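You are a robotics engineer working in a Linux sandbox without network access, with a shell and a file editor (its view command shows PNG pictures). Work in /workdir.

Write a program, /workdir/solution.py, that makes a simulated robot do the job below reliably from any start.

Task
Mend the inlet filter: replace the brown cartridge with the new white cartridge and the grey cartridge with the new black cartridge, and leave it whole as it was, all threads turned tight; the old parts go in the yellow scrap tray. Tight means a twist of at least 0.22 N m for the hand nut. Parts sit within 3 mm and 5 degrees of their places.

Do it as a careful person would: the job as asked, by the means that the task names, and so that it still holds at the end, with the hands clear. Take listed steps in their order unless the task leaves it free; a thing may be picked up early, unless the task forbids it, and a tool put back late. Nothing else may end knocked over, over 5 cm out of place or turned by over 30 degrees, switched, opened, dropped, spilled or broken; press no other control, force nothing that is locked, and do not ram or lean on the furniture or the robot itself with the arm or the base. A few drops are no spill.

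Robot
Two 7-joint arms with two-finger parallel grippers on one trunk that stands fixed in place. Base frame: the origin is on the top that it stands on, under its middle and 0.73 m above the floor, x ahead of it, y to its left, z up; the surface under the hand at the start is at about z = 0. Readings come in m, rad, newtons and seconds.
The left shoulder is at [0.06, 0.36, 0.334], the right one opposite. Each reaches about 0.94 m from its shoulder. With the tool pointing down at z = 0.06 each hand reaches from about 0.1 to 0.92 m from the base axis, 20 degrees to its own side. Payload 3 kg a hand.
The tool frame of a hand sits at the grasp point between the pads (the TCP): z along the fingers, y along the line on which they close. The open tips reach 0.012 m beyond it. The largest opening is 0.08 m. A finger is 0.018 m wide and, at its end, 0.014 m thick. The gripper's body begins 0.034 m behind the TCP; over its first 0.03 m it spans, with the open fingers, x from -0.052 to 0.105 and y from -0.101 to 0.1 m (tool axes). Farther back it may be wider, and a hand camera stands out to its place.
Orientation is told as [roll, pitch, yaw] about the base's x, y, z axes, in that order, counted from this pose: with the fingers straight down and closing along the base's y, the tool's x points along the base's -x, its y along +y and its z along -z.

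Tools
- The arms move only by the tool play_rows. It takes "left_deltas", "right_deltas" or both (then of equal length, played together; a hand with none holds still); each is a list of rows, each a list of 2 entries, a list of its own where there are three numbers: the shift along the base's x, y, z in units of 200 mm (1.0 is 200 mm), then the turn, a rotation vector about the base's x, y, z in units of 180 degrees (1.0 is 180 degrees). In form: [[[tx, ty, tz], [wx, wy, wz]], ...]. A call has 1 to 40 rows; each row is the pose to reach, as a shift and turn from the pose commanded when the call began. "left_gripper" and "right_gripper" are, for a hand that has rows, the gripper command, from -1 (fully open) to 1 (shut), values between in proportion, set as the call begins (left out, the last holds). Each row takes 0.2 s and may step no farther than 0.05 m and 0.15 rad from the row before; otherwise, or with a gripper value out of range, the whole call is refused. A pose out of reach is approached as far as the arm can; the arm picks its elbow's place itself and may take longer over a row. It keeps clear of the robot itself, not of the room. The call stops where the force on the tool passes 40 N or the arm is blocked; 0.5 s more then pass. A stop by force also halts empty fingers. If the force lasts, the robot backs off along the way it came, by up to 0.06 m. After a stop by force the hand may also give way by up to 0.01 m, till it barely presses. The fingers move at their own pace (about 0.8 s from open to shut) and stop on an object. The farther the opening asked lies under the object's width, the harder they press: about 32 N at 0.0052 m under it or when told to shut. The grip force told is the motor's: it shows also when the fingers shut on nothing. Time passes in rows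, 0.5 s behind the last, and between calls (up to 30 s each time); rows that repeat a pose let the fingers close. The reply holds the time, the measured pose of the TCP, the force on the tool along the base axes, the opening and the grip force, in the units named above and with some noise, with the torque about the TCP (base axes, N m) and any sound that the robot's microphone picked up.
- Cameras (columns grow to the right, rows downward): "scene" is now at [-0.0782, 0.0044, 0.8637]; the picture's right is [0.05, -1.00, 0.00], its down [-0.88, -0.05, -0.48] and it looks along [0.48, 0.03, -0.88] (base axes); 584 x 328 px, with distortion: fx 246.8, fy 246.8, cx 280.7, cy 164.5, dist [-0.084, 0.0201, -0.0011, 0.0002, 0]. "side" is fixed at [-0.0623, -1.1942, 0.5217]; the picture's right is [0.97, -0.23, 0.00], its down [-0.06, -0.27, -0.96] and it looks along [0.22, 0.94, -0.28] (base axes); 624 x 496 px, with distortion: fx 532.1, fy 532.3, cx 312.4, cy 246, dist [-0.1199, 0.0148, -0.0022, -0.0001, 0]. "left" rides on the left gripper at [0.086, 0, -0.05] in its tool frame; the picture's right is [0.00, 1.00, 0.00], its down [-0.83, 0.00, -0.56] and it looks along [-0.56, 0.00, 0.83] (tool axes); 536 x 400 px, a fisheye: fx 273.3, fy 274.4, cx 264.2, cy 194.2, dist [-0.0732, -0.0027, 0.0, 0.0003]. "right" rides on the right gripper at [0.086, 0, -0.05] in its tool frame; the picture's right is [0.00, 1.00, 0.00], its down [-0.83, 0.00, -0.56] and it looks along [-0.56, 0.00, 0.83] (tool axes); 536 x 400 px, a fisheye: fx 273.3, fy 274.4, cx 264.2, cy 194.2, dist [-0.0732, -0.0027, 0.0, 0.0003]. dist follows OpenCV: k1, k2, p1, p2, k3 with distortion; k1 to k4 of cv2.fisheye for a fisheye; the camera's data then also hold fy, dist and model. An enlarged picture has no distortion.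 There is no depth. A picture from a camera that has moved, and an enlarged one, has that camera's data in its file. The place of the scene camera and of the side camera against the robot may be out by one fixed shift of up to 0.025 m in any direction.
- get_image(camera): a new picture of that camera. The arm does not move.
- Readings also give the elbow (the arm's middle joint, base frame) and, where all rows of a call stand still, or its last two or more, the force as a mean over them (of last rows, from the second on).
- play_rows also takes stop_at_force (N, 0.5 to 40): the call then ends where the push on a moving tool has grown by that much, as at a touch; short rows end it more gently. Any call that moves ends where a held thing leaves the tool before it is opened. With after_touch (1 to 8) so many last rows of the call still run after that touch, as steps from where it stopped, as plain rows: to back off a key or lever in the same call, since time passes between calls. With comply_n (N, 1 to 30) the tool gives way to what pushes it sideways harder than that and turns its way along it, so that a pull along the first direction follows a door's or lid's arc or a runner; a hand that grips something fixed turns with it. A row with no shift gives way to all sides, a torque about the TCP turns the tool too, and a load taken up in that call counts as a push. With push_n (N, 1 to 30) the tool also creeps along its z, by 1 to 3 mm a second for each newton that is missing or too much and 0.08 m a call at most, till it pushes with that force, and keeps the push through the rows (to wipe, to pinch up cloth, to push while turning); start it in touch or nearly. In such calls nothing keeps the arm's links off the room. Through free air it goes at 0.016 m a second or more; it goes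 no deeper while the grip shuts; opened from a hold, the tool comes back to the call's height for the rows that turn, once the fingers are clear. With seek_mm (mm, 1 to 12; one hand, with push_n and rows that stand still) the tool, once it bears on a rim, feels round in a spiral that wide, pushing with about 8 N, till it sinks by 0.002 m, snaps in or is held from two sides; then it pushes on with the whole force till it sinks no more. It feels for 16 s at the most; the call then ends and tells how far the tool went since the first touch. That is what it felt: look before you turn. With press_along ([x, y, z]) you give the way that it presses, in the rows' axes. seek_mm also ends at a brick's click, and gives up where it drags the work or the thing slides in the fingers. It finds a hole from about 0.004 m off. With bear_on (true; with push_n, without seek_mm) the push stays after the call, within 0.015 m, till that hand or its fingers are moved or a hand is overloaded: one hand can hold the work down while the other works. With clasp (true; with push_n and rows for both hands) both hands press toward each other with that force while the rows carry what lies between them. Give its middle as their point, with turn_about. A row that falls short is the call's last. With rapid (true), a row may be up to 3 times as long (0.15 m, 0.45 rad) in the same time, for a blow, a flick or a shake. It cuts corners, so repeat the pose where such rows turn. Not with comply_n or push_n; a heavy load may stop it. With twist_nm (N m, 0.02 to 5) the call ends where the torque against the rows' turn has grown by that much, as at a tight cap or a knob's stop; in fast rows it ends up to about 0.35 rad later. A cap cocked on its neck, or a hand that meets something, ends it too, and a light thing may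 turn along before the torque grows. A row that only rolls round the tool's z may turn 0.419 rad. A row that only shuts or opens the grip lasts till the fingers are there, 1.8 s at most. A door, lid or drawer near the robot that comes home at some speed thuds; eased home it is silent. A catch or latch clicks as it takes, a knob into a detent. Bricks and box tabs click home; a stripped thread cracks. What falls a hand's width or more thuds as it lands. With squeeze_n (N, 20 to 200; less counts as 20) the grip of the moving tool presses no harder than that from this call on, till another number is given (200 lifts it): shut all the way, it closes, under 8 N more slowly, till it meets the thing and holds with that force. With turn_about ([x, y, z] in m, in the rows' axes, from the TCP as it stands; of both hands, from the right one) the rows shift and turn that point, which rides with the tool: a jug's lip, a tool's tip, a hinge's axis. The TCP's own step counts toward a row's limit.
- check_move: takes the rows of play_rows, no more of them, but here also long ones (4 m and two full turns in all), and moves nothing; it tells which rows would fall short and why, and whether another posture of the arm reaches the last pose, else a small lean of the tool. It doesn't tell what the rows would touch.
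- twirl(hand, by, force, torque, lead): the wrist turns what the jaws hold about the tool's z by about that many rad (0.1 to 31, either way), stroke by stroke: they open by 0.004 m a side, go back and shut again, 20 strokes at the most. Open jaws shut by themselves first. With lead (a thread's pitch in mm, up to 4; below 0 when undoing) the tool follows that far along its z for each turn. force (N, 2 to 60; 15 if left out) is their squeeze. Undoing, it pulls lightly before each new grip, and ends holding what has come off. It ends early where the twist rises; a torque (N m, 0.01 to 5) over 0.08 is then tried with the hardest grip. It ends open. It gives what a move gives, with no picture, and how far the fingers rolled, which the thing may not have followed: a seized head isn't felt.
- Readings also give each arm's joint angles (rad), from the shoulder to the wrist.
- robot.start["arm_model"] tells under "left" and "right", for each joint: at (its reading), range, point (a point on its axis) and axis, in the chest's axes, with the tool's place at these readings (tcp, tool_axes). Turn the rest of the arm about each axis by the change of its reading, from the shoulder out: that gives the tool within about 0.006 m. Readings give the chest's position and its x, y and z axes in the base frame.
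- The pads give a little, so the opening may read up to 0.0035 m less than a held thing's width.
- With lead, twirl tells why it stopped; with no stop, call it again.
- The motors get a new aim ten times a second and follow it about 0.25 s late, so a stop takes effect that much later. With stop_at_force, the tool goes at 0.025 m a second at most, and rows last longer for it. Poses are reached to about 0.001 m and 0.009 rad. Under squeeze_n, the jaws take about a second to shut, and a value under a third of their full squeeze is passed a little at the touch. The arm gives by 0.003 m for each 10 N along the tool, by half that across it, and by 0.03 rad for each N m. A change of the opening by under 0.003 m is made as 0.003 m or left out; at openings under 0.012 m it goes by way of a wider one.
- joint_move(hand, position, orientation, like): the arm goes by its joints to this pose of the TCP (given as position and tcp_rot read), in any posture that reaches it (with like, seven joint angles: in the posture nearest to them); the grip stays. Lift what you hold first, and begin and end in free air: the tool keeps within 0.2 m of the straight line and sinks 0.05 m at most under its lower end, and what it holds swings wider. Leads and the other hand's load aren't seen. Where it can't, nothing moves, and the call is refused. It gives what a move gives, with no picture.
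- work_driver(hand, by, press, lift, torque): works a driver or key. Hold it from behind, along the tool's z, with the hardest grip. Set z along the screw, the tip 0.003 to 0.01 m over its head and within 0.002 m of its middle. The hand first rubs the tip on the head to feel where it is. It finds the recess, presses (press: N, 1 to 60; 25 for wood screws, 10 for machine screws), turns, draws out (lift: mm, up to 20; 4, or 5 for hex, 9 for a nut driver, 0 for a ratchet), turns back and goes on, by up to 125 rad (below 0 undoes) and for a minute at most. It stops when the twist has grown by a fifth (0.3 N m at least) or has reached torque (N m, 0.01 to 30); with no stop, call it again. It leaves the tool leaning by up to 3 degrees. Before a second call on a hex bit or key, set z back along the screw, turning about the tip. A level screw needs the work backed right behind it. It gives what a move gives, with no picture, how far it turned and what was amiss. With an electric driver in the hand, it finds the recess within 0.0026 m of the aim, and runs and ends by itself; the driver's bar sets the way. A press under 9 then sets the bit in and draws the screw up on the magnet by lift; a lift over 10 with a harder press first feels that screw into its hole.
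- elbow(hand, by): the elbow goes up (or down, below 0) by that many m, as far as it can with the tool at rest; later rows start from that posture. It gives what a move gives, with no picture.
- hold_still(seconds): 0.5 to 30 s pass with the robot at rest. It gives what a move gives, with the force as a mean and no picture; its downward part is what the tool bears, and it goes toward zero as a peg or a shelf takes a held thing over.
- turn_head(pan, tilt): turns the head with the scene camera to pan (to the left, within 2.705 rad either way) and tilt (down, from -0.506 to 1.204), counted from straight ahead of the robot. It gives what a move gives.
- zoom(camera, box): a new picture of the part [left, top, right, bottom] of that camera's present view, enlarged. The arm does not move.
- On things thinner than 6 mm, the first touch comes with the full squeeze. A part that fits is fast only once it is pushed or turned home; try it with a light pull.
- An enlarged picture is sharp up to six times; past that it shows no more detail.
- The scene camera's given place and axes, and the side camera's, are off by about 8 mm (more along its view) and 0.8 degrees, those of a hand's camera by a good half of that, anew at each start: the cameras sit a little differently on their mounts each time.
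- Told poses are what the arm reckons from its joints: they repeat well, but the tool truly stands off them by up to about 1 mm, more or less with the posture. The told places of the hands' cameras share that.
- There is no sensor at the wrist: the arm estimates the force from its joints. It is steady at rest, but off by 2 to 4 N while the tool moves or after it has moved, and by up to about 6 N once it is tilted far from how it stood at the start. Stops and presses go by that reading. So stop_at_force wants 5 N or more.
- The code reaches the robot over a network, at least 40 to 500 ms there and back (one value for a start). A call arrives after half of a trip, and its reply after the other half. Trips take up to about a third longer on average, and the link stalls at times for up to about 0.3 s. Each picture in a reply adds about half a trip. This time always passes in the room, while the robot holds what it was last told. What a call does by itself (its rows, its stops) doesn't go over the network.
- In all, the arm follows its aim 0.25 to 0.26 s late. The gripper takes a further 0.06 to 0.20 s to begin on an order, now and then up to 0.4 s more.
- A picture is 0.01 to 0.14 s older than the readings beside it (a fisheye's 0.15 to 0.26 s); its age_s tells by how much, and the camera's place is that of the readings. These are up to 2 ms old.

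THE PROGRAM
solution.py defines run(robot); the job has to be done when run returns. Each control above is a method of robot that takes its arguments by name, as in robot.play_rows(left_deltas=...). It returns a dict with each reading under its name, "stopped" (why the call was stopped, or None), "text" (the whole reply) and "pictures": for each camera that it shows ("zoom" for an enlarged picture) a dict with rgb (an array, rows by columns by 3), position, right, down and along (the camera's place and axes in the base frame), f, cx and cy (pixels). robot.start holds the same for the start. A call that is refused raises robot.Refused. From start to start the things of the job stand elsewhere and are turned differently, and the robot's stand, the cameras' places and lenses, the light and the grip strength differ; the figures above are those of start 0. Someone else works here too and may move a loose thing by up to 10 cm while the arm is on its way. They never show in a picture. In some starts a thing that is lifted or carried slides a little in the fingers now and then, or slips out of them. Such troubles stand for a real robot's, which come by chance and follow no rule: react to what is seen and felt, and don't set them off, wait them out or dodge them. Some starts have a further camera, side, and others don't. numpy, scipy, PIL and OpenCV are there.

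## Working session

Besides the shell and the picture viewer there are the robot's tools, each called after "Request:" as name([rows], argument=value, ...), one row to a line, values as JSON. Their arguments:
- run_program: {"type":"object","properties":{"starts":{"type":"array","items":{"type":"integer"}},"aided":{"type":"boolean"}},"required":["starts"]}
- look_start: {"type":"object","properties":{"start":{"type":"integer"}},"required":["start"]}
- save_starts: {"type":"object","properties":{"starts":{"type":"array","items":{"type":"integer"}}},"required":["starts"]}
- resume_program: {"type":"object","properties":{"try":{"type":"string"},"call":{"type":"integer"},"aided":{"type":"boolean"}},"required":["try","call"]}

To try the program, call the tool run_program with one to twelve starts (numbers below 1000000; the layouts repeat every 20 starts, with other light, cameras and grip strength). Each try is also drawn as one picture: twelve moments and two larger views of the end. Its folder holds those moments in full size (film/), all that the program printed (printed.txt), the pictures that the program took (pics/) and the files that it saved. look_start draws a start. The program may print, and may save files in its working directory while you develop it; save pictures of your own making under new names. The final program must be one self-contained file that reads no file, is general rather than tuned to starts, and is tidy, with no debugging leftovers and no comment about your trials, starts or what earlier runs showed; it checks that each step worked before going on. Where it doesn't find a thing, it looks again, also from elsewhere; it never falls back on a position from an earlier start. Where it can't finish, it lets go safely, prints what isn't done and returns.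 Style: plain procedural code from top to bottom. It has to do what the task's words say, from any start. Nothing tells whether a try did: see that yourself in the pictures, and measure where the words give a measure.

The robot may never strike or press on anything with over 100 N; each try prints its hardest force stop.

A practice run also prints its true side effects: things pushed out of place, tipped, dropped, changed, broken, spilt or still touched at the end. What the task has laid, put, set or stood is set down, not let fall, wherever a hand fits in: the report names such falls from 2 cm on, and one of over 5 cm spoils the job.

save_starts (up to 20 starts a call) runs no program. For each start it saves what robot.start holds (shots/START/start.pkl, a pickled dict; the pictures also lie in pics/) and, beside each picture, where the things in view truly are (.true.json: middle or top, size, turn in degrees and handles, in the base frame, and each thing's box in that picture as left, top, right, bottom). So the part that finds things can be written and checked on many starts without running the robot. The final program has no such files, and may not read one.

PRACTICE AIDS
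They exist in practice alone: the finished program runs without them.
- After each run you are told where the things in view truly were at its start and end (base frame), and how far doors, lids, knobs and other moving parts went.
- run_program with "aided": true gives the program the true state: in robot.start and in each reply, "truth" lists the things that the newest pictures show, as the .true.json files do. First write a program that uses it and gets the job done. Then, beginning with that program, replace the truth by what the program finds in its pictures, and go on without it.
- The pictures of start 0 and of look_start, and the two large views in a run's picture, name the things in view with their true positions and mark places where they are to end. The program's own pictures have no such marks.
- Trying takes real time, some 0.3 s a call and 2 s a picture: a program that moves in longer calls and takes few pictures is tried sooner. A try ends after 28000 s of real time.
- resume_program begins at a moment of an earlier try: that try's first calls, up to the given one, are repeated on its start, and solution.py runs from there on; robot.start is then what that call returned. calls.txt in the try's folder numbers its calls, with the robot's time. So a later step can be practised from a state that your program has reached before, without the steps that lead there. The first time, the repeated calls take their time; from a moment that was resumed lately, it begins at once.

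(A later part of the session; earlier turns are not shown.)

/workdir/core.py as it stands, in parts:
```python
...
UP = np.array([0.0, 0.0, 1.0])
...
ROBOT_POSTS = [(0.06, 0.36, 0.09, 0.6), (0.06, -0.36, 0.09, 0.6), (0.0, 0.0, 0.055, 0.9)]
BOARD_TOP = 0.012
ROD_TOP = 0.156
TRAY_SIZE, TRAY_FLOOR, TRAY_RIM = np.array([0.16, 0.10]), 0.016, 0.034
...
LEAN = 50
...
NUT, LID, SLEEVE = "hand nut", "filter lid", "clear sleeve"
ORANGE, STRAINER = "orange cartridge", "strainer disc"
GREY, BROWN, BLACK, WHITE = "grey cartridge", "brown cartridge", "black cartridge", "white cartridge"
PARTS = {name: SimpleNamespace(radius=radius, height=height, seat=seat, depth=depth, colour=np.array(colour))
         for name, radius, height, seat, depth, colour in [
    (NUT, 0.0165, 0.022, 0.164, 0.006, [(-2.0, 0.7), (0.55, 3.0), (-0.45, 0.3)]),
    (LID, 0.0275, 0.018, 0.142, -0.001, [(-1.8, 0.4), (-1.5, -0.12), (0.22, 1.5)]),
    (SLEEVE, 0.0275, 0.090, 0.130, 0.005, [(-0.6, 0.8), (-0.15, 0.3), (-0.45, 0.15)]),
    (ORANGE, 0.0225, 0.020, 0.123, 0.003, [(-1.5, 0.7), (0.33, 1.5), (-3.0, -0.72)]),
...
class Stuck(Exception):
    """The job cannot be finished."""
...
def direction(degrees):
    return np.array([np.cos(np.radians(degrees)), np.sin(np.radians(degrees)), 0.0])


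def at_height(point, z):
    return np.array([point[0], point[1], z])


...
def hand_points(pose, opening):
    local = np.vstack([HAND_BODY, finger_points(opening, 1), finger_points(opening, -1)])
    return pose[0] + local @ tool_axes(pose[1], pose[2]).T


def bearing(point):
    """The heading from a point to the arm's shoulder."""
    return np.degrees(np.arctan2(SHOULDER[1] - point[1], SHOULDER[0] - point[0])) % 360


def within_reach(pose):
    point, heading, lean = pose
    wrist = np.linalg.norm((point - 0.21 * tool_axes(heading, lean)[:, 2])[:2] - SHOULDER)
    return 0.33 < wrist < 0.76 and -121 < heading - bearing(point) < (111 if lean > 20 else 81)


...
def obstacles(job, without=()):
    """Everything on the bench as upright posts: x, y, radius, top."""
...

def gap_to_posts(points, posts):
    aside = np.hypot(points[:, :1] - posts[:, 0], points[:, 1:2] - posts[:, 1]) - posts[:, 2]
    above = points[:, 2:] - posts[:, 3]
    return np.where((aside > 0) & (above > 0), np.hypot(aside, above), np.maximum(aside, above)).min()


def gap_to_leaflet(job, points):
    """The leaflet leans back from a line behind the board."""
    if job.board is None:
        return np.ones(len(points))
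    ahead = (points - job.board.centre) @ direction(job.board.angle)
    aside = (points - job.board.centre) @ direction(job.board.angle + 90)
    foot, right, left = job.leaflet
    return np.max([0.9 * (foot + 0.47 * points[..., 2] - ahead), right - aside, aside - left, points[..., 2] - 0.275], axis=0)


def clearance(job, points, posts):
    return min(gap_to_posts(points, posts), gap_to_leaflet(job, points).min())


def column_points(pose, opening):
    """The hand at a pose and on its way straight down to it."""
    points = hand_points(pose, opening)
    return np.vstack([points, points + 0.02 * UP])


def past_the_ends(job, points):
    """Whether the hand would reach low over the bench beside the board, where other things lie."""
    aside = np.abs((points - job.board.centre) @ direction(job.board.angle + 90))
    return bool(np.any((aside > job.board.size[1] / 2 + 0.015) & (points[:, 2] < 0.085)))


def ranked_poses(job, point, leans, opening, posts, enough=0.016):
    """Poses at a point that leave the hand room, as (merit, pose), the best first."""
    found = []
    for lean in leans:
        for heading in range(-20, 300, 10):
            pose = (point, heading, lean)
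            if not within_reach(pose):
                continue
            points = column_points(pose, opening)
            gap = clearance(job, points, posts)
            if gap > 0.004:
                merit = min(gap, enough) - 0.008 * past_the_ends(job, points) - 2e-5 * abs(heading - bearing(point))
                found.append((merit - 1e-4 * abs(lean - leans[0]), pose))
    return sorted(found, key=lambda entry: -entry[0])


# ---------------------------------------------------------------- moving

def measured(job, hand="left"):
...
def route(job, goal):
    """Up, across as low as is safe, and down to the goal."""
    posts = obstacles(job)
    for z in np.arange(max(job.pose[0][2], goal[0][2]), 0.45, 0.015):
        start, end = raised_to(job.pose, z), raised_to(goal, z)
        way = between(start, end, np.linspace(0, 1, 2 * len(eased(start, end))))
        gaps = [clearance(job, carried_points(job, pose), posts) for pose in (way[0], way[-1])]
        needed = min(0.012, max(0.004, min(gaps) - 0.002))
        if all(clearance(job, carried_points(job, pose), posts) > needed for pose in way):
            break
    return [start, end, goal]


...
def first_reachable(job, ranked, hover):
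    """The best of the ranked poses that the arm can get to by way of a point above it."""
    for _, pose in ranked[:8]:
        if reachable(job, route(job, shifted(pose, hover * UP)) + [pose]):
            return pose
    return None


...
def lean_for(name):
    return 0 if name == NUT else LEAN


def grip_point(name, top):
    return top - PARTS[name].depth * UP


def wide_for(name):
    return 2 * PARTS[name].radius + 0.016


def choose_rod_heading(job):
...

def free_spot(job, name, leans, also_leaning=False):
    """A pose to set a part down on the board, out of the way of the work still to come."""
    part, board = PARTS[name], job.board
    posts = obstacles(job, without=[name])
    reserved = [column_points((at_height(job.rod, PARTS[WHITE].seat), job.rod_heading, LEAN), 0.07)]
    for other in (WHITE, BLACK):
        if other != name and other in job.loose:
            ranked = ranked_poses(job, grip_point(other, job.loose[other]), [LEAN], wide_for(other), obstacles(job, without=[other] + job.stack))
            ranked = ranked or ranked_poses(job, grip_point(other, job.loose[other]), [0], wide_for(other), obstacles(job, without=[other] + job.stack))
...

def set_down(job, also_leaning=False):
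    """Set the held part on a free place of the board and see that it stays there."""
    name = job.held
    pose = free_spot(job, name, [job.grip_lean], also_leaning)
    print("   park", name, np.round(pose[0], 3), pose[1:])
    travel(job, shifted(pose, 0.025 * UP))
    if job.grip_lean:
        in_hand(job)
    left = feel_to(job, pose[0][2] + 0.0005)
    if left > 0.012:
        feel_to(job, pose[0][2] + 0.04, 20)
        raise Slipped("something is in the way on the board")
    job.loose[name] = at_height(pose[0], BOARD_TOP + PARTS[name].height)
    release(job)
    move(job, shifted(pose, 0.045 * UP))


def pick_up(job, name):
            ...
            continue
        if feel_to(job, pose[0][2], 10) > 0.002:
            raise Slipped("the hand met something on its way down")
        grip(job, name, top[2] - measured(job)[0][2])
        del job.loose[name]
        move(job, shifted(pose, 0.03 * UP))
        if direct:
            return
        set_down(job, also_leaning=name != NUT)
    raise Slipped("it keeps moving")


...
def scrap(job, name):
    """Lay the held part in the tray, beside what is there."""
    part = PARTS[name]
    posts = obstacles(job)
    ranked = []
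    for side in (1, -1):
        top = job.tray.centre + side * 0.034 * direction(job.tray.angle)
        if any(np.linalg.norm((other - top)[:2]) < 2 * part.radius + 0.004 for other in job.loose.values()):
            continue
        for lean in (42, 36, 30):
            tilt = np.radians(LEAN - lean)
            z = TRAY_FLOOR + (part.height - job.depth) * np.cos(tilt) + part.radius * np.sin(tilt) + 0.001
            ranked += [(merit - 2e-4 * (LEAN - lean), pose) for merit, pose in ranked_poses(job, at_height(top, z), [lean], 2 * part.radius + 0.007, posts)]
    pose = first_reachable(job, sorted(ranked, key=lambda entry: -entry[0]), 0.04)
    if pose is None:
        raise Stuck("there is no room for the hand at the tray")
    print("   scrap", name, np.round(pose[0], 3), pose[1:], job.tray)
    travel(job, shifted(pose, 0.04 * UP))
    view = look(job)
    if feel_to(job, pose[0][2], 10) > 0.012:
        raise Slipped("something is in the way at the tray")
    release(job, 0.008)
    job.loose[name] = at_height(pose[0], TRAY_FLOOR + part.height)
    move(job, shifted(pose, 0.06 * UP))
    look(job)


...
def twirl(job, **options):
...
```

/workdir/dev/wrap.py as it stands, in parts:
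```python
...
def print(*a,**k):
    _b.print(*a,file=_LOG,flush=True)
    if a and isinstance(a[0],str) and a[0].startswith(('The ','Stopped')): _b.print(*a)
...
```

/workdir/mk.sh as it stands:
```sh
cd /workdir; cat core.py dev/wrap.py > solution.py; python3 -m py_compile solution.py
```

```bash
cd /workdir && python3 - <<'E'
s=open('core.py').read()
old=s[s.index("def gap_to_posts("):s.index("def gap_to_leaflet(")]
s=s.replace(old,'''def gaps_to_posts(points, posts):
    aside = np.hypot(points[..., :1] - posts[:, 0], points[..., 1:2] - posts[:, 1]) - posts[:, 2]
    above = points[..., 2:] - posts[:, 3]
    return np.where((aside > 0) & (above > 0), np.hypot(aside, above), np.maximum(aside, above)).min(-1)


def gap_to_posts(points, posts):
    return gaps_to_posts(points, posts).min()


''')
old=s[s.index("def ranked_poses("):s.index("# ---------------------------------------------------------------- moving")]
s=s.replace(old,'''def ranked_poses(job, point, leans, opening, posts, enough=0.016):
    """Poses at a point that leave the hand room, as (merit, pose), the best first."""
    found = []
    for lean in leans:
        for heading in range(-20, 300, 10):
            pose = (point, heading, lean)
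            if not within_reach(pose):
                continue
            points = column_points(pose, opening)
            gap = clearance(job, points, posts)
            if gap > 0.004:
                near_robot = max(0.0, 0.05 - gap_to_posts(points, np.array(ROBOT_POSTS)))
                merit = min(gap, enough) - 0.008 * past_the_ends(job, points) - 0.5 * near_robot
                found.append((merit - 2e-5 * abs(heading - bearing(point)) - 1e-4 * abs(lean - leans[0]), pose))
    return sorted(found, key=lambda entry: -entry[0])


''')
old=s[s.index("def free_spot("):s.index("def set_down(")]
s=s.replace(old,'''def tray_poses(job, name, depth, side, posts):
    """Ranked poses that lay a part in one half of the tray; the hand leans less to clear the rim."""
    part, ranked = PARTS[name], []
    top = job.tray.centre + side * 0.034 * direction(job.tray.angle)
    if any(np.linalg.norm((other - top)[:2]) < 2 * part.radius + 0.004 for other in job.loose.values()):
        return []
    for lean in (42, 36, 30):
        tilt = np.radians(LEAN - lean)
        z = TRAY_FLOOR + (part.height - depth) * np.cos(tilt) + part.radius * np.sin(tilt) + 0.001
        ranked += [(merit - 2e-4 * (LEAN - lean), pose)
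                   for merit, pose in ranked_poses(job, at_height(top, z), [lean], 2 * part.radius + 0.007, posts)]
    return sorted(ranked, key=lambda entry: -entry[0])


def work_to_come(job, name):
    """For each grip still to come, the poses that would do: their merits and the hand's low points."""
    choices = [[(0.02, (at_height(job.rod, PARTS[WHITE].seat), job.rod_heading, LEAN))]]
    for other, top in job.loose.items():
        if other not in (name, GREY, BROWN):
            posts = obstacles(job, without=[name, other] + (job.stack if other in (WHITE, BLACK) else []))
            choices.append(ranked_poses(job, grip_point(other, top), [lean_for(other)], wide_for(other), posts)
                           or ranked_poses(job, grip_point(other, top), [0], wide_for(other), posts))
    if BROWN in job.stack:
        choices += [tray_poses(job, BROWN, 0.002, side, obstacles(job, without=[name] + job.stack)) for side in (1, -1)]
    return [(np.array([merit for merit, _ in ranked[:12]]), np.array([hand_points(pose, 0.07)[::2] for _, pose in ranked[:12]]))
            for ranked in choices if ranked]


def free_spots(job, name, then_leaning=False):
    """Ranked poses to set the held part down on the board, out of the way of the work still to come."""
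    part, board = PARTS[name], job.board
    posts, work = obstacles(job, without=[name]), work_to_come(job, name)
    tray_axes = np.array([direction(job.tray.angle), direction(job.tray.angle + 90)])
    spots = []
    for ahead in np.linspace(-1, 1, 9) * (board.size[0] / 2 - 0.04):
        for aside in np.linspace(-1, 1, 25) * (board.size[1] / 2 - 0.045):
            top = at_height(board.centre + ahead * direction(board.angle) + aside * direction(board.angle + 90), BOARD_TOP + part.height)
            room = gap_to_posts(at_height(top, BOARD_TOP), posts) - part.radius
            if room > 0.012 and np.any(np.abs(tray_axes @ (top - job.tray.centre)) > TRAY_SIZE / 2):
                post = np.array([(*top[:2], part.radius, top[2])])
                loss = sum(merits.max() - np.minimum(merits, gaps_to_posts(points, post).min(1)).max() for merits, points in work)
                spots.append((0.3 * min(room, 0.03) - loss - 0.01 * np.linalg.norm((top - job.rod)[:2]), top))
    found = []
    for worth, top in sorted(spots, key=lambda spot: -spot[0]):
        if len(found) >= 3 and worth + 0.015 < found[0][0]:
            break
        ranked = ranked_poses(job, top - job.depth * UP, [job.grip_lean], wide_for(name), posts)
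        later = ranked_poses(job, grip_point(name, top), [LEAN], wide_for(name), posts) if then_leaning else ranked
        if ranked and later:
            found = sorted(found + [(worth + min(ranked[0][0], later[0][0]), ranked[0][1])], key=lambda entry: -entry[0])
    return found


''')
s=s.replace('''def set_down(job, also_leaning=False):''','''def set_down(job, then_leaning=False):''')
s=s.replace('''    pose = free_spot(job, name, [job.grip_lean], also_leaning)
''','''    pose = first_reachable(job, free_spots(job, name, then_leaning), 0.04)
    if pose is None:
        raise Stuck("there is no free place on the board for the %s" % name)
''')
s=s.replace("set_down(job, also_leaning=name != NUT)","set_down(job, then_leaning=name != NUT)")
old=s[s.index("    posts = obstacles(job)\n    ranked = []\n    for side in (1, -1):"):s.index("    pose = first_reachable(job, sorted(ranked, key=lambda entry: -entry[0]), 0.04)")]
s=s.replace(old,'''    ranked = [entry for side in (1, -1) for entry in tray_poses(job, name, job.depth, side, obstacles(job))]
''')
open('core.py','w').write(s)
E
cat > dev/t6.py <<'E'
import sys,json,glob,time; sys.path.insert(0,'.')
from core import *
for k in map(int,sys.argv[1:]):
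    T={}
    for f in glob.glob(f'shots/{k}/**/*.true.json',recursive=True):
        J=json.load(open(f)); J=J if isinstance(J,list) else J.get('things',J.get('truth'))
        for t in J: T[t['name']]=t
    F=np.array(T['hand nut']['centre'])*[1,1,0]; L=T['filter leaflet']
    job=SimpleNamespace(board=SimpleNamespace(centre=F+0.012*UP,angle=0,size=np.array([0.275,0.71])),rod=F+ROD_TOP*UP,
        leaflet=(L['centre'][0]-L['size'][1]/2-F[0]-0.004,L['centre'][1]-F[1]-0.24,L['centre'][1]-F[1]+0.24),
        tray=SimpleNamespace(centre=F+[0.07,-0.22,0.016],angle=90),loose={n:at_height(T[n]['centre'],0.034) for n in (WHITE,BLACK)},
        stack=[BROWN,GREY,STRAINER,ORANGE,SLEEVE,LID,NUT])
    choose_rod_heading(job); o='%2d h%d |'%(k,job.rod_heading); tm=0
    for n in (NUT,LID,SLEEVE,ORANGE,STRAINER):
        job.stack.remove(n); job.depth=PARTS[n].depth; job.grip_lean=lean_for(n)
        t=time.time(); f=free_spots(job,n); tm=max(tm,time.time()-t)
        job.loose[n]=at_height(f[0][1][0],BOARD_TOP+PARTS[n].height); o+=' %d,%d/%d(%d)'%(*(f[0][1][0]-F)[:2]*100,f[0][1][1],f[0][0]*1000)
    o+=' |'
    for n in (GREY,BROWN):
        job.stack.remove(n); r=sorted([e for s in (1,-1) for e in tray_poses(job,n,PARTS[n].depth,s,obstacles(job))],key=lambda e:-e[0])
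        job.loose[n]=at_height(r[0][1][0],0.038); o+=' %d/%d(%d)'%(*r[0][1][1:],r[0][0]*1000)
    o+=' |'
    for n in (WHITE,BLACK,STRAINER,ORANGE,SLEEVE,LID,NUT):
        r=ranked_poses(job,grip_point(n,job.loose[n]),[lean_for(n)],wide_for(n),obstacles(job,without=[n]))
        if r: o+=' %d(%d)'%(r[0][1][1],r[0][0]*1000)
        else:
            r=ranked_poses(job,grip_point(n,job.loose[n]),[0,15,30],wide_for(n),obstacles(job,without=[n])); o+=' UP%s'%(r and '%d/%d(%d)'%(*r[0][1][1:],r[0][0]*1000))
        del job.loose[n]; job.stack.append(n)
    print(o,'t%.1f'%tm,flush=True)
E
(python3 dev/t6.py 0 1 2 3 4 5 6 7 8 9 > /tmp/a.txt 2>&1 &  python3 dev/t6.py 10 11 12 13 14 15 16 17 18 19 > /tmp/b.txt 2>&1; wait); cat /tmp/a.txt /tmp/b.txt
```

```text
 0 h110 | -9,7/120(23) -9,-10/120(23) -7,18/130(22) 2,18/120(22) -9,-23/180(20) | 220/36(4) 40/30(3) | UP160/0(15) 60(10) 180(14) 120(15) 130(15) 120(15) 120(15) t1.2
 1 h110 | -7,-10/100(23) -9,-20/170(21) -9,15/130(23) -2,25/180(22) 9,12/30(10) | 220/36(4) 50/42(4) | 230(14) 50(12) 30(5) 160(15) 130(15) 170(14) 100(15) t2.0
 2 h110 | 9,7/170(23) -7,15/150(22) -4,-18/160(22) 4,20/110(21) -4,28/110(15) | 220/36(4) 220/42(1) | 260(6) 100(10) 110(10) 110(15) 160(14) 150(15) 170(15) t1.8
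 3 h110 | -7,-10/100(23) -7,15/150(22) -7,25/140(22) -7,-18/170(16) 4,12/240(14) | 220/36(4) 50/30(2) | 80(14) UP160/0(15) 240(7) 170(9) 140(15) 150(15) 100(15) t2.4
 4 h110 | 9,7/170(23) -9,-10/110(23) -9,28/160(21) -9,-23/180(20) -9,15/100(16) | 220/36(3) 50/42(4) | 80(10) 150(15) 150(15) 180(14) 160(15) 110(15) 170(15) t2.2
 5 h110 | 9,7/170(23) -7,20/90(22) -4,-18/160(22) 9,20/50(20) -2,28/150(18) | 220/30(2) 50/30(1) | 220(6) UP100/0(15) 150(15) 50(13) 160(14) 130(15) 170(15) t1.9
 6 h110 | -7,-10/100(23) -7,15/150(23) -7,-20/120(22) 4,12/250(21) -9,28/150(14) | 220/36(4) 50/42(4) | UP30/0(13) 140(15) 150(12) 250(13) 120(15) 150(15) 100(15) t2.2
 7 h110 | -7,-10/100(23) 0,18/200(22) -9,15/120(23) 2,31/120(20) -9,-23/180(18) | 140/30(4) 220/36(5) | UP170/0(15) UP100/15(12) 180(11) 120(14) 120(15) 120(15) 100(15) t2.6
 8 h110 | -7,-10/100(23) -9,20/130(22) -7,-20/120(22) 4,23/100(21) -4,28/150(16) | 90/42(3) 50/42(4) | 240(5) 270(6) 150(10) 100(14) 120(15) 140(15) 100(15) t2.5
 9 h110 | 7,10/100(23) -7,15/150(22) -4,-18/160(22) -4,25/170(21) 2,18/210(14) | 220/36(4) 220/42(1) | 120(15) UP20/0(12) 210(14) 170(15) 160(14) 150(15) 100(15) t2.1
10 h110 | -7,-10/100(23) -7,18/80(22) -7,-20/180(21) 2,12/240(12) 9,31/210(12) | 220/36(4) 50/30(2) | 130(15) UP170/0(15) 110(14) 220(14) 180(14) 140(15) 100(15) t2.2
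11 h110 | -9,7/120(23) -9,-10/120(23) -4,23/140(22) -9,-23/180(20) 7,31/120(15) | 40/30(3) 220/36(3) | 90(4) 90(7) 120(14) 180(14) 140(15) 120(15) 120(15) t2.1
12 h110 | 9,7/170(23) -9,-10/110(23) -9,20/140(22) -9,-23/180(20) 7,31/70(19) | 40/30(3) 130/30(3) | 40(12) 150(15) 120(14) 180(14) 140(15) 110(15) 170(15) t1.8
13 h110 | 9,7/170(23) -9,-10/110(23) -7,12/150(23) -9,-23/180(20) 2,12/230(11) | 40/30(3) 120/36(3) | 50(3) 250(14) 240(14) 180(14) 150(15) 110(15) 170(15) t2.3
14 h110 | -9,-7/80(23) -2,15/190(22) -4,-18/110(23) -9,25/160(21) 2,28/100(20) | 220/36(4) 50/42(3) | UP170/0(15) 230(6) 110(14) 160(15) 110(15) 190(15) 80(15) t2.0
15 h110 | 9,7/170(23) -9,-10/110(23) -9,12/110(23) -4,23/200(21) -9,-23/180(21) | 220/36(4) 50/42(4) | 190(15) 50(13) 180(14) 170(15) 110(15) 110(15) 170(15) t1.1
16 h110 | -9,7/110(23) -2,15/190(22) -7,-18/160(21) -9,25/160(21) 9,15/30(18) | 220/36(4) 220/42(1) | 60(11) 40(7) 30(10) 160(15) 160(14) 190(14) 110(15) t1.6
17 h110 | -9,7/110(23) -9,-15/160(21) -9,20/130(22) 4,25/100(21) -7,-25/190(12) | 220/30(2) 220/42(1) | 190(9) UP140/0(15) 190(7) 100(14) 130(15) 160(14) 110(15) t1.8
18 h110 | 9,7/170(23) -9,-15/180(21) -9,15/120(23) 7,31/80(16) 9,20/40(11) | 220/30(2) 50/30(2) | 210(14) UP110/0(15) 50(13) 120(15) 120(15) 180(14) 170(15) t2.4
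19 h110 | -7,-10/100(23) -7,15/150(22) -7,-20/120(22) -2,23/160(22) 2,31/220(12) | 220/36(4) 50/42(4) | 250(13) 50(12) 190(7) 160(15) 120(15) 150(15) 100(15) t2.1
```

```bash
cd /workdir && sh mk.sh
```

```text
(no output)
```

Request:
run_program(starts=[1,2], aided=true)

```text
start 1: the program ran to its end; ended at 856 s after 247 calls; force stops 0; side effects: none; picture: runs/014_start1/film.png
truly, at the start (base frame, m): white cartridge middle [0.312, 0.15, 0.023], turned 66.0 degrees; black cartridge middle [0.437, 0.294, 0.023], turned -30.0 degrees; strainer disc middle [0.322, 0.025, 0.097], turned -90.0 degrees; orange cartridge middle [0.322, 0.025, 0.113], turned -90.0 degrees; clear sleeve middle [0.322, 0.025, 0.085], turned -90.0 degrees; filter lid middle [0.322, 0.025, 0.133], turned -90.0 degrees; hand nut middle [0.322, 0.025, 0.153], turned -90.0 degrees; brown cartridge middle [0.322, 0.025, 0.057], turned -90.0 degrees; grey cartridge middle [0.322, 0.025, 0.079], turned -90.0 degrees; scrap tray top [0.392, -0.195, 0.016], turned -90.0 degrees; filter leaflet middle [0.59, 0.027, 0.133], turned -91.0 degrees; small yellow t-shirt middle [0.407, 0.529, 0.028], its own corners (two of the hem, then the upper outer ends) [[0.344, 0.547, 0.002], [0.373, 0.46, 0.002], [0.403, 0.433, 0.001], [0.363, 0.611, 0.001]], the middle of its top edge [0.507, 0.508, 0.002], 20% lying open; filter head middle [0.322, 0.025, 0.084], turned -90.0 degrees; yellow scrap tray middle [0.392, -0.195, 0.023], turned -90.0 degrees
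truly, at the end (base frame, m): white cartridge middle [0.322, 0.025, 0.057], turned -64.0 degrees; black cartridge middle [0.322, 0.024, 0.079], turned 30.0 degrees; strainer disc middle [0.323, 0.025, 0.096], turned -85.0 degrees; orange cartridge middle [0.323, 0.025, 0.113], turned -84.0 degrees; clear sleeve middle [0.322, 0.025, 0.085], turned -84.0 degrees; filter lid middle [0.323, 0.025, 0.133], turned -97.0 degrees; hand nut middle [0.322, 0.025, 0.153], turned -122.0 degrees; brown cartridge middle [0.393, -0.221, 0.027], turned 34.0 degrees; grey cartridge middle [0.391, -0.158, 0.027], turned 24.0 degrees; scrap tray top [0.392, -0.195, 0.016], turned -90.0 degrees; filter head middle [0.322, 0.025, 0.084], turned -89.0 degrees; grey work board middle [0.322, 0.025, 0.011], turned -90.0 degrees; filter leaflet middle [0.59, 0.027, 0.133], turned -91.0 degrees; yellow scrap tray middle [0.392, -0.195, 0.023], turned -90.0 degrees
truly, parts that move: teal gift box inner wall turns from 90 (shut) to 0 (open) degrees: -0 at the start, -0 to -0 on the way, -0 at the end
Stopped: the arm fell short. Not done: .

start 2: the program ran to its end; ended at 912 s after 248 calls; force stops 0; side effects: none; picture: runs/014_start2/film.png
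truly, at the start (base frame, m): white cartridge middle [0.41, 0.274, 0.023], turned 36.0 degrees; black cartridge middle [0.313, 0.285, 0.023], turned 103.0 degrees; strainer disc middle [0.272, -0.025, 0.097], turned -90.0 degrees; orange cartridge middle [0.272, -0.025, 0.113], turned -90.0 degrees; clear sleeve middle [0.272, -0.025, 0.085], turned -90.0 degrees; filter lid middle [0.272, -0.025, 0.133], turned -90.0 degrees; hand nut middle [0.272, -0.025, 0.153], turned -90.0 degrees; brown cartridge middle [0.272, -0.025, 0.057], turned -90.0 degrees; grey cartridge middle [0.272, -0.025, 0.079], turned -90.0 degrees; scrap tray top [0.342, -0.245, 0.016], turned -90.0 degrees; filter leaflet middle [0.544, -0.006, 0.133], turned -90.0 degrees; yellow scrap tray middle [0.342, -0.245, 0.023], turned -90.0 degrees; blue handkerchief middle [0.801, 0.353, 0.071], its own corners [[0.741, 0.231, 0.071], [0.918, 0.29, 0.071], [0.86, 0.469, 0.071], [0.683, 0.41, 0.071]], 100% lying open; small yellow t-shirt middle [0.357, 0.479, 0.028], its own corners (two of the hem, then the upper outer ends) [[0.294, 0.497, 0.002], [0.323, 0.41, 0.002], [0.353, 0.383, 0.001], [0.313, 0.561, 0.001]], the middle of its top edge [0.457, 0.458, 0.002], 20% lying open
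truly, at the end (base frame, m): white cartridge middle [0.272, -0.025, 0.057], turned -94.0 degrees; black cartridge middle [0.272, -0.025, 0.079], turned 124.0 degrees; strainer disc middle [0.272, -0.025, 0.096], turned -108.0 degrees; orange cartridge middle [0.272, -0.025, 0.113], turned -81.0 degrees; clear sleeve middle [0.272, -0.025, 0.085], turned -93.0 degrees; filter lid middle [0.272, -0.025, 0.133], turned -88.0 degrees; hand nut middle [0.272, -0.025, 0.153], turned -114.0 degrees; brown cartridge middle [0.335, -0.285, 0.027], turned -154.0 degrees; grey cartridge middle [0.342, -0.214, 0.027], turned 23.0 degrees; scrap tray top [0.342, -0.245, 0.016], turned -90.0 degrees; filter head middle [0.272, -0.025, 0.084], turned -89.0 degrees; filter leaflet middle [0.544, -0.006, 0.133], turned -90.0 degrees; grey work board middle [0.272, -0.025, 0.011], turned -90.0 degrees; yellow scrap tray middle [0.342, -0.245, 0.023], turned -90.0 degrees
Stopped: the arm fell short. Not done: .
```

```bash
cd /workdir && for s in 1 2; do grep -E "^   left|STEP.*rod" runs/014_start$s/log.txt | cut -c1-60 | tr '\n' ' '; echo; sed -n '/STEP hand nut rod/,$p' runs/014_start$s/log.txt | cut -c1-330 | head -50; done
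```

```text
STEP white cartridge rod 435.5    left 0.0 [-0.5, -0.7, 1.9] STEP black cartridge rod 476.9    left 0.0 [-1.5, 0.3, 1.2] STEP strainer disc rod 511.3    left 0.0 [-1.5, 0.3, 0.7] STEP orange cartridge rod 546.0    left 0.0 [-0.7, 0.4, 1.5] STEP clear sleeve rod 577.3    left 0.0 [-1.1, 0.4, 1.4] STEP filter lid rod 610.2    left 16.1 [-1.5, -0.8, 6.0]    left 0.0 [-1.7, 0.0, 5.8] STEP hand nut rod 645.2 
STEP hand nut rod 645.2
      #228 picture by locate
   pick hand nut [ 0.2523 -0.0758  0.028 ] (100, 0)
      #232 picture by pick_up
      #237 picture by do_up_nut
        true held [ 0.2  0.1 -5.1] tilt 1
   nut down [322.6  25.4 171.7] 156.2 [-1.0, -1.2, -0.9] None
   nut down [322.6  25.  167.8] 152.3 [-1.7, -1.2, -0.1] None
      #241 stop in play<do_up_nut<transfer<run<run: stopped in row 3 (left hand): the force on the tool changed by as much as was asked; the commanded pose now li [0.3226, 0.0254, 0.1669] [-3.0, 0.4, 0.6] 0.0325
   nut down [322.6  25.4 166.9] 151.4 [-3.0, 0.4, 0.6] stopped in row 3 (left hand): the force on the tool changed by as much as was asked; the commanded pose now lies on the row's line, as far along as the tool got
   twirl None 19.024 [322.2  25.1 161.5] (np.float64(299.11792560769817), 0) 0.0507 [0.0, 1.2, -1.0] [-0.15, -0.01, -0.05]
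   twirl None 15.533 [322.3  25.1 156.9] (np.float64(308.91550390443524), 0) 0.0507 [-0.7, -0.1, 0.0] [-0.12, -0.06, -0.04]
   twirl the twist at the wrist rose to the torque asked for 3.211 [322.   25.2 156.1] (np.float64(463.7966132476005), 0) 0.0507 [-0.2, 0.5, -1.4] [-0.09, 0.05, 0.02]
time: 841.8
left_position: [0.322, 0.0252, 0.1561]
left_tcp_rot: [-0.004, 0.014, -1.33]
left_force: [-0.2, 0.5, -1.4]
left_mean force: [-0.16, 0.46, -1.37]
left_wrist_torque: [-0.09, 0.05, 0.02]
left_grip_width: 0.0507
left_grip_force: 0.1
left_joint angles: [0.483, -0.033, 0.428, 2.635, 0.023, 0.55, -0.438]
left_elbow: [0.101, 0.3, 0.6522]
right_position: [0.4502, -0.5797, 0.4498]
right_tcp_rot: [0.0, 0.0, 0.0]
right_force: [1.0, -1.3, -0.2]
right_mean force: [1.19, -1.3, -0.14]
right_wrist_torque: [0.02, -0.25, -0.08]
right_grip_width: 0.0801
right_grip_force: 0.1
right_joint angles: [-0.162, -0.375, -0.297, 2.143, -0.11, 1.36, -0.417]
right_elbow: [0.0141, -0.3771, 0.6571]
chest position: [-0.0001, -0.0, 0.3341]
chest axes: [[1.0, 0.0, 0.0], [0.0, 1.0, 0.0], [0.0, 0.0, 1.0]]
head pan, tilt: [0.01, 1.091]
fingers rolled: 3.211
strokes: 4
stopped: the twist at the wrist rose to the torque asked for
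Stopped: the arm fell short. Not done: .
cpu 10.654507614000002
STEP white cartridge rod 451.8    left 0.0 [0.1, 0.4, -1.1] STEP black cartridge rod 503.8    left 0.0 [-0.4, -0.1, -0.3] STEP strainer disc rod 543.6    left 0.0 [-0.7, -0.2, -0.4] STEP orange cartridge rod 581.7    left 0.0 [-0.6, 0.9, -0.3] STEP clear sleeve rod 618.0    left 0.0 [0.0, 0.2, -2.0] STEP filter lid rod 655.3    left 16.4 [-1.6, 1.2, 2.3]    left 0.0 [-0.5, 0.6, 4.0] STEP hand nut rod 693.0 
STEP hand nut rod 693.0
      #229 picture by locate
   pick hand nut [0.3713 0.051  0.028 ] (170, 0)
      #233 picture by pick_up
      #238 picture by do_up_nut
        true held [ 0.2 -0.2 -4.7] tilt 0
   nut down [271.5 -25.2 172. ] 155.8 [-0.9, 1.3, -1.0] None
   nut down [271.7 -24.8 168.1] 151.9 [-1.4, 1.2, 0.0] None
      #242 stop in play<do_up_nut<transfer<run<run: stopped in row 3 (left hand): the force on the tool changed by as much as was asked; the commanded pose now li [0.2715, -0.025, 0.1664] [-0.9, 0.8, -1.6] 0.0334
   nut down [271.5 -25.  166.4] 150.2 [-0.9, 0.8, -1.6] stopped in row 3 (left hand): the force on the tool changed by as much as was asked; the commanded pose now lies on the row's line, as far along as the tool got
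   twirl None 18.85 [271.7 -25.5 161.3] (np.float64(299.2325171667243), 0) 0.0516 [-0.8, 2.2, 0.5] [-0.18, 0.01, -0.2]
   twirl None 15.708 [271.7 -25.4 157.2] (np.float64(299.17522138721125), 0) 0.0516 [-0.6, 1.8, -0.8] [-0.27, -0.05, -0.03]
   twirl the twist at the wrist rose to the torque asked for 3.368 [272.3 -25.2 155.6] (np.float64(440.99289300139367), 0) 0.0516 [-0.8, 1.1, -1.2] [-0.12, -0.15, -0.16]
time: 896.9
left_position: [0.2723, -0.0252, 0.1556]
left_tcp_rot: [0.001, -0.005, -1.728]
left_force: [-0.8, 1.1, -1.2]
left_mean force: [-0.88, 1.07, -1.15]
left_wrist_torque: [-0.12, -0.15, -0.16]
left_grip_width: 0.0516
left_grip_force: 0.2
left_joint angles: [0.539, 0.002, 0.527, 2.602, 0.003, 0.531, -0.663]
left_elbow: [0.1, 0.287, 0.6499]
right_position: [0.4503, -0.5796, 0.45]
right_tcp_rot: [-0.001, 0.002, 0.0]
right_force: [0.1, -1.0, -0.6]
right_mean force: [0.06, -1.03, -0.61]
right_wrist_torque: [0.0, 0.05, -0.01]
right_grip_width: 0.0799
right_grip_force: 0.0
right_joint angles: [-0.166, -0.374, -0.293, 2.142, -0.11, 1.361, -0.417]
right_elbow: [0.015, -0.3769, 0.657]
chest position: [-0.0, 0.0001, 0.334]
chest axes: [[1.0, 0.0, 0.0], [0.0, 1.0, 0.0], [0.0, 0.0, 1.0]]
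head pan, tilt: [-0.094, 1.117]
fingers rolled: 3.368
strokes: 4
stopped: the twist at the wrist rose to the torque asked for
Stopped: the arm fell short. Not done: .
cpu 10.867178169
```

```bash
cd /workdir && tail -8 runs/014_start1/calls.txt; cat core.py > solution.py && cat >> solution.py <<'E'

def run(robot):
    job = SimpleNamespace(robot=robot, now=robot.start)
    def yaw():
        T={t['name']:t for t in robot.get_image(camera='left')['truth']}
        return [(T[n]['yaw'],T[n]['centre'][2]) if n in T else None for n in ('hand nut','filter head')]
    Z=[[0,0,0],[0,0,0]]
    L=open('log.txt','w')
    def say(tag,r): print(tag,r['left_wrist_torque'],r['left_tcp_rot'][2],r['left_grip_width'],r['left_grip_force'],r['stopped'] and r['stopped'][:70],yaw(),[l for l in r['text'].split('\n') if 'heard' in l],file=L,flush=True)
    for k in range(3): say('rest',robot.hold_still(seconds=1))
    say('back',robot.play_rows(left_deltas=[[[0,0,0],[0,0,0.04*k]] for k in range(1,7)]+[[[0,0,0],[0,0,0.25]]]*2))
    for k in range(2): say('rest',robot.hold_still(seconds=1))
    say('grip',robot.play_rows(left_deltas=[Z]*5,left_gripper=1.0,squeeze_n=200))
    for k in range(2): say('rest',robot.hold_still(seconds=1))
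    for k in range(26):
        r=robot.play_rows(left_deltas=[[[0,0,0],[0,0,-0.004]],[[0,0,0],[0,0,-0.008]],[[0,0,0],[0,0,-0.012]]]+[[[0,0,0],[0,0,-0.012]]]*3)
        say('step %d'%k,r)
E
```

```text
240 671.9 s play_rows
241 673.1 s play_rows
242 739.9 s twirl
243 805.9 s twirl
244 841.8 s twirl
245 843.2 s play_rows
246 852.0 s play_rows
247 856.2 s play_rows
```

Request:
resume_program(try="014_start1", call=244, aided=true)

```text
start 1: the program ran to its end; ended at 913 s after 70 calls; force stops 0; side effects: wf nut is still touched; picture: runs/015_start1/film.png
truly, at the start (base frame, m): white cartridge middle [0.312, 0.15, 0.023], turned 66.0 degrees; black cartridge middle [0.437, 0.294, 0.023], turned -30.0 degrees; strainer disc middle [0.322, 0.025, 0.097], turned -90.0 degrees; orange cartridge middle [0.322, 0.025, 0.113], turned -90.0 degrees; clear sleeve middle [0.322, 0.025, 0.085], turned -90.0 degrees; filter lid middle [0.322, 0.025, 0.133], turned -90.0 degrees; hand nut middle [0.322, 0.025, 0.153], turned -90.0 degrees; brown cartridge middle [0.322, 0.025, 0.057], turned -90.0 degrees; grey cartridge middle [0.322, 0.025, 0.079], turned -90.0 degrees; scrap tray top [0.392, -0.195, 0.016], turned -90.0 degrees; filter leaflet middle [0.59, 0.027, 0.133], turned -91.0 degrees; small yellow t-shirt middle [0.407, 0.529, 0.028], its own corners (two of the hem, then the upper outer ends) [[0.344, 0.547, 0.002], [0.373, 0.46, 0.002], [0.403, 0.433, 0.001], [0.363, 0.611, 0.001]], the middle of its top edge [0.507, 0.508, 0.002], 20% lying open; filter head middle [0.322, 0.025, 0.084], turned -90.0 degrees; yellow scrap tray middle [0.392, -0.195, 0.023], turned -90.0 degrees
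truly, at the end (base frame, m): white cartridge middle [0.322, 0.025, 0.057], turned -65.0 degrees; black cartridge middle [0.322, 0.025, 0.079], turned 29.0 degrees; strainer disc middle [0.323, 0.025, 0.096], turned -86.0 degrees; orange cartridge middle [0.323, 0.025, 0.113], turned -85.0 degrees; clear sleeve middle [0.322, 0.025, 0.085], turned -92.0 degrees; filter lid middle [0.323, 0.025, 0.133], turned -112.0 degrees; hand nut middle [0.322, 0.025, 0.153], turned -160.0 degrees; brown cartridge middle [0.393, -0.221, 0.027], turned 34.0 degrees; grey cartridge middle [0.391, -0.158, 0.027], turned 24.0 degrees; scrap tray top [0.392, -0.195, 0.016], turned -90.0 degrees; filter head middle [0.322, 0.025, 0.084], turned -91.0 degrees; grey work board middle [0.322, 0.025, 0.011], turned -90.0 degrees; filter leaflet middle [0.59, 0.027, 0.133], turned -91.0 degrees; yellow scrap tray middle [0.392, -0.195, 0.023], turned -90.0 degrees; bamboo soap board middle [0.212, -0.165, -0.236], turned -90.0 degrees
truly, parts that move: teal gift box inner wall turns from 90 (shut) to 0 (open) degrees: -0 at the start, -0 to -0 on the way, -0 at the end
```

```bash
cd /workdir; cut -c1-150 runs/015_start1/log.txt
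```

```text
rest [-0.1, 0.05, 0.02] -1.33 0.0507 0.0 None [(-122.0, 0.153), (-89.0, 0.084)] []
rest [-0.1, 0.05, 0.02] -1.33 0.0507 0.1 None [(-122.0, 0.153), (-89.0, 0.084)] []
rest [-0.1, 0.06, 0.02] -1.33 0.0507 0.0 None [(-122.0, 0.153), (-89.0, 0.084)] []
back [-0.17, 0.2, -0.05] -0.543 0.0507 0.0 None [(-122.0, 0.153), (-89.0, 0.084)] []
rest [-0.16, 0.2, -0.05] -0.544 0.0507 0.1 None [(-122.0, 0.153), (-89.0, 0.084)] []
rest [-0.16, 0.2, -0.05] -0.544 0.0507 0.0 None [(-122.0, 0.153), (-89.0, 0.084)] []
grip [-0.15, 0.2, -0.11] -0.544 0.0333 38.9 None [(-122.0, 0.153), (-89.0, 0.084)] []
rest [-0.17, 0.19, -0.12] -0.544 0.0333 38.9 None [(-122.0, 0.153), (-89.0, 0.084)] []
rest [-0.16, 0.2, -0.12] -0.544 0.0333 38.9 None [(-122.0, 0.153), (-89.0, 0.084)] []
step 0 [-0.27, 0.22, 0.23] -0.569 0.0333 38.9 None [(-123.0, 0.153), (-90.0, 0.084)] []
step 1 [-0.2, 0.19, 0.18] -0.608 0.0333 38.7 None [(-125.0, 0.153), (-90.0, 0.084)] []
step 2 [-0.19, 0.28, 0.16] -0.648 0.0333 38.7 None [(-128.0, 0.153), (-90.0, 0.084)] []
step 3 [-0.12, 0.04, 0.24] -0.686 0.0333 38.9 None [(-130.0, 0.153), (-90.0, 0.084)] []
step 4 [-0.16, -0.06, 0.33] -0.722 0.0333 39.0 None [(-132.0, 0.153), (-91.0, 0.084)] []
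step 5 [-0.07, -0.06, 0.43] -0.758 0.0333 38.5 None [(-134.0, 0.153), (-91.0, 0.084)] []
step 6 [-0.03, -0.03, 0.38] -0.792 0.0333 39.0 None [(-136.0, 0.153), (-91.0, 0.084)] []
step 7 [0.04, 0.03, 0.3] -0.833 0.0333 38.6 None [(-138.0, 0.153), (-91.0, 0.084)] []
step 8 [-0.11, 0.05, 0.25] -0.873 0.0333 39.1 None [(-140.0, 0.153), (-91.0, 0.084)] []
step 9 [-0.26, -0.01, 0.26] -0.909 0.0333 39.3 None [(-140.0, 0.153), (-91.0, 0.084)] []
step 10 [-0.23, -0.03, 0.24] -0.946 0.0333 39.1 None [(-141.0, 0.153), (-91.0, 0.084)] []
step 11 [-0.09, -0.01, 0.27] -0.985 0.0333 38.7 None [(-142.0, 0.153), (-91.0, 0.084)] []
step 12 [-0.06, 0.0, 0.31] -1.025 0.033 39.6 None [(-142.0, 0.153), (-91.0, 0.084)] []
step 13 [-0.06, 0.07, 0.3] -1.061 0.033 38.6 None [(-143.0, 0.153), (-91.0, 0.084)] []
step 14 [0.04, 0.04, 0.33] -1.099 0.0328 38.7 None [(-143.0, 0.153), (-91.0, 0.084)] []
step 15 [-0.06, -0.01, -0.05] -1.142 0.0325 39.1 None [(-144.0, 0.153), (-91.0, 0.084)] []
step 16 [-0.01, 0.03, 0.33] -1.17 0.0325 39.1 None [(-144.0, 0.153), (-91.0, 0.084)] []
step 17 [-0.04, -0.07, 0.52] -1.208 0.0325 39.0 None [(-145.0, 0.153), (-91.0, 0.084)] []
step 18 [-0.08, 0.07, 0.28] -1.244 0.0325 39.1 None [(-147.0, 0.153), (-91.0, 0.084)] []
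step 19 [-0.26, 0.12, 0.49] -1.279 0.0325 38.9 None [(-149.0, 0.153), (-91.0, 0.084)] []
step 20 [-0.17, -0.12, 0.58] -1.32 0.0325 38.9 None [(-151.0, 0.153), (-91.0, 0.084)] []
step 21 [-0.36, 0.3, 0.43] -1.353 0.0325 38.7 None [(-153.0, 0.153), (-91.0, 0.084)] []
step 22 [0.02, -0.28, 0.62] -1.395 0.0325 38.4 None [(-155.0, 0.153), (-91.0, 0.084)] []
step 23 [-0.12, -0.03, 0.56] -1.431 0.0325 39.3 None [(-157.0, 0.153), (-91.0, 0.084)] []
step 24 [-0.34, 0.45, 0.4] -1.468 0.0325 39.5 None [(-158.0, 0.153), (-91.0, 0.084)] []
step 25 [-0.18, 0.17, 0.71] -1.501 0.0325 39.3 None [(-160.0, 0.153), (-91.0, 0.084)] []
```

```bash
cd /workdir && cat core.py > solution.py && cat >> solution.py <<'E'

def run(robot):
    def yaw():
        T={t['name']:t for t in robot.get_image(camera='left')['truth']}
        return [T[n]['yaw'] if n in T else None for n in ('hand nut','filter lid','filter head')]
    Z=[[0,0,0],[0,0,0]]
    L=open('log.txt','w')
    def say(tag,r): print(tag,r['left_wrist_torque'][2],r['left_tcp_rot'][2],r['left_grip_width'],r['stopped'] and r['stopped'][:70],r.get('fingers rolled',''),yaw(),[l for l in r['text'].split('\n') if 'heard' in l],file=L,flush=True)
    def step(a): return robot.play_rows(left_deltas=[[[0,0,0],[0,0,-a/3]],[[0,0,0],[0,0,-2*a/3]]]+[[[0,0,0],[0,0,-a]]]*4)
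    say('back',robot.play_rows(left_deltas=[[[0,0,0],[0,0,0.04*k]] for k in range(1,9)]+[[[0,0,0],[0,0,0.32]]]*2))
    for k in range(6): say('air',step(0.012))
    for tq in (0.32,0.4,0.5,0.6,0.7,0.8,1.0,1.3,2.0):
        say('twirl %.2f'%tq,robot.twirl(hand='left',by=2.0,lead=1.5,force=25,torque=tq))
E
grep -n twirl runs/014_start2/calls.txt; sed -n 17,22p runs/014_start2/calls.txt
```

```text
21:21 112.0 s twirl
22:22 175.3 s twirl
23:23 237.0 s twirl
243:243 795.0 s twirl
244:244 860.3 s twirl
245:245 896.9 s twirl
17 36.9 s get_image
18 38.8 s play_rows
19 44.1 s play_rows
20 46.7 s play_rows
21 112.0 s twirl
22 175.3 s twirl
```

Request:
resume_program(try="014_start1", call=244, aided=true)

```text
start 1: the program ran to its end; ended at 1011 s after 32 calls; force stops 0; side effects: none; picture: runs/016_start1/film.png
truly, at the start (base frame, m): white cartridge middle [0.312, 0.15, 0.023], turned 66.0 degrees; black cartridge middle [0.437, 0.294, 0.023], turned -30.0 degrees; strainer disc middle [0.322, 0.025, 0.097], turned -90.0 degrees; orange cartridge middle [0.322, 0.025, 0.113], turned -90.0 degrees; clear sleeve middle [0.322, 0.025, 0.085], turned -90.0 degrees; filter lid middle [0.322, 0.025, 0.133], turned -90.0 degrees; hand nut middle [0.322, 0.025, 0.153], turned -90.0 degrees; brown cartridge middle [0.322, 0.025, 0.057], turned -90.0 degrees; grey cartridge middle [0.322, 0.025, 0.079], turned -90.0 degrees; scrap tray top [0.392, -0.195, 0.016], turned -90.0 degrees; filter leaflet middle [0.59, 0.027, 0.133], turned -91.0 degrees; small yellow t-shirt middle [0.407, 0.529, 0.028], its own corners (two of the hem, then the upper outer ends) [[0.344, 0.547, 0.002], [0.373, 0.46, 0.002], [0.403, 0.433, 0.001], [0.363,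 0.611, 0.001]], the middle of its top edge [0.507, 0.508, 0.002], 20% lying open; filter head middle [0.322, 0.025, 0.084], turned -90.0 degrees; yellow scrap tray middle [0.392, -0.195, 0.023], turned -90.0 degrees
truly, at the end (base frame, m): white cartridge middle [0.322, 0.024, 0.057], turned -65.0 degrees; black cartridge middle [0.322, 0.024, 0.079], turned 29.0 degrees; strainer disc middle [0.323, 0.024, 0.096], turned -87.0 degrees; orange cartridge middle [0.323, 0.024, 0.113], turned -86.0 degrees; clear sleeve middle [0.322, 0.024, 0.085], turned -87.0 degrees; filter lid middle [0.323, 0.025, 0.133], turned -102.0 degrees; hand nut middle [0.322, 0.025, 0.153], turned -151.0 degrees; brown cartridge middle [0.393, -0.221, 0.027], turned 34.0 degrees; grey cartridge middle [0.391, -0.158, 0.027], turned 24.0 degrees; scrap tray top [0.392, -0.195, 0.016], turned -90.0 degrees; filter head middle [0.322, 0.025, 0.084], turned -91.0 degrees; grey work board middle [0.322, 0.025, 0.011], turned -90.0 degrees; filter leaflet middle [0.59, 0.027, 0.133], turned -91.0 degrees; yellow scrap tray middle [0.392, -0.195, 0.023], turned -90.0 degrees
```

Request:
resume_program(try="014_start2", call=20, aided=true)

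```text
start 2: the program ran to its end; ended at 239 s after 32 calls; force stops 0; side effects: none; picture: runs/017_start2/film.png
truly, at the start (base frame, m): white cartridge middle [0.41, 0.274, 0.023], turned 36.0 degrees; black cartridge middle [0.313, 0.285, 0.023], turned 103.0 degrees; strainer disc middle [0.272, -0.025, 0.097], turned -90.0 degrees; orange cartridge middle [0.272, -0.025, 0.113], turned -90.0 degrees; clear sleeve middle [0.272, -0.025, 0.085], turned -90.0 degrees; filter lid middle [0.272, -0.025, 0.133], turned -90.0 degrees; hand nut middle [0.272, -0.025, 0.153], turned -90.0 degrees; brown cartridge middle [0.272, -0.025, 0.057], turned -90.0 degrees; grey cartridge middle [0.272, -0.025, 0.079], turned -90.0 degrees; scrap tray top [0.342, -0.245, 0.016], turned -90.0 degrees; filter leaflet middle [0.544, -0.006, 0.133], turned -90.0 degrees; yellow scrap tray middle [0.342, -0.245, 0.023], turned -90.0 degrees; blue handkerchief middle [0.801, 0.353, 0.071], its own corners [[0.741, 0.231, 0.071], [0.918, 0.29, 0.071], [0.86, 0.469, 0.071], [0.683, 0.41, 0.071]], 100% lying open; small yellow t-shirt middle [0.357, 0.479, 0.028], its own corners (two of the hem, then the upper outer ends) [[0.294, 0.497, 0.002], [0.323, 0.41, 0.002], [0.353, 0.383, 0.001], [0.313, 0.561, 0.001]], the middle of its top edge [0.457, 0.458, 0.002], 20% lying open
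truly, at the end (base frame, m): white cartridge middle [0.41, 0.274, 0.023], turned 36.0 degrees; black cartridge middle [0.313, 0.285, 0.023], turned 103.0 degrees; strainer disc middle [0.272, -0.025, 0.097], turned -90.0 degrees; orange cartridge middle [0.272, -0.025, 0.113], turned -90.0 degrees; clear sleeve middle [0.272, -0.025, 0.085], turned -93.0 degrees; filter lid middle [0.272, -0.025, 0.133], turned -96.0 degrees; hand nut middle [0.272, -0.025, 0.153], turned -140.0 degrees; brown cartridge middle [0.272, -0.025, 0.057], turned -90.0 degrees; grey cartridge middle [0.272, -0.025, 0.079], turned -90.0 degrees; scrap tray top [0.342, -0.245, 0.016], turned -90.0 degrees; filter head middle [0.272, -0.025, 0.084], turned -91.0 degrees; grey work board middle [0.272, -0.025, 0.011], turned -90.0 degrees; yellow scrap tray middle [0.342, -0.245, 0.023], turned -90.0 degrees; filter leaflet middle [0.544, -0.006, 0.133], turned -90.0 degrees; linen board middle [0.172, -0.25, -0.166], turned -90.0 degrees; folded pink t-shirt middle [0.168, -0.297, -0.131], turned -90.0 degrees
```

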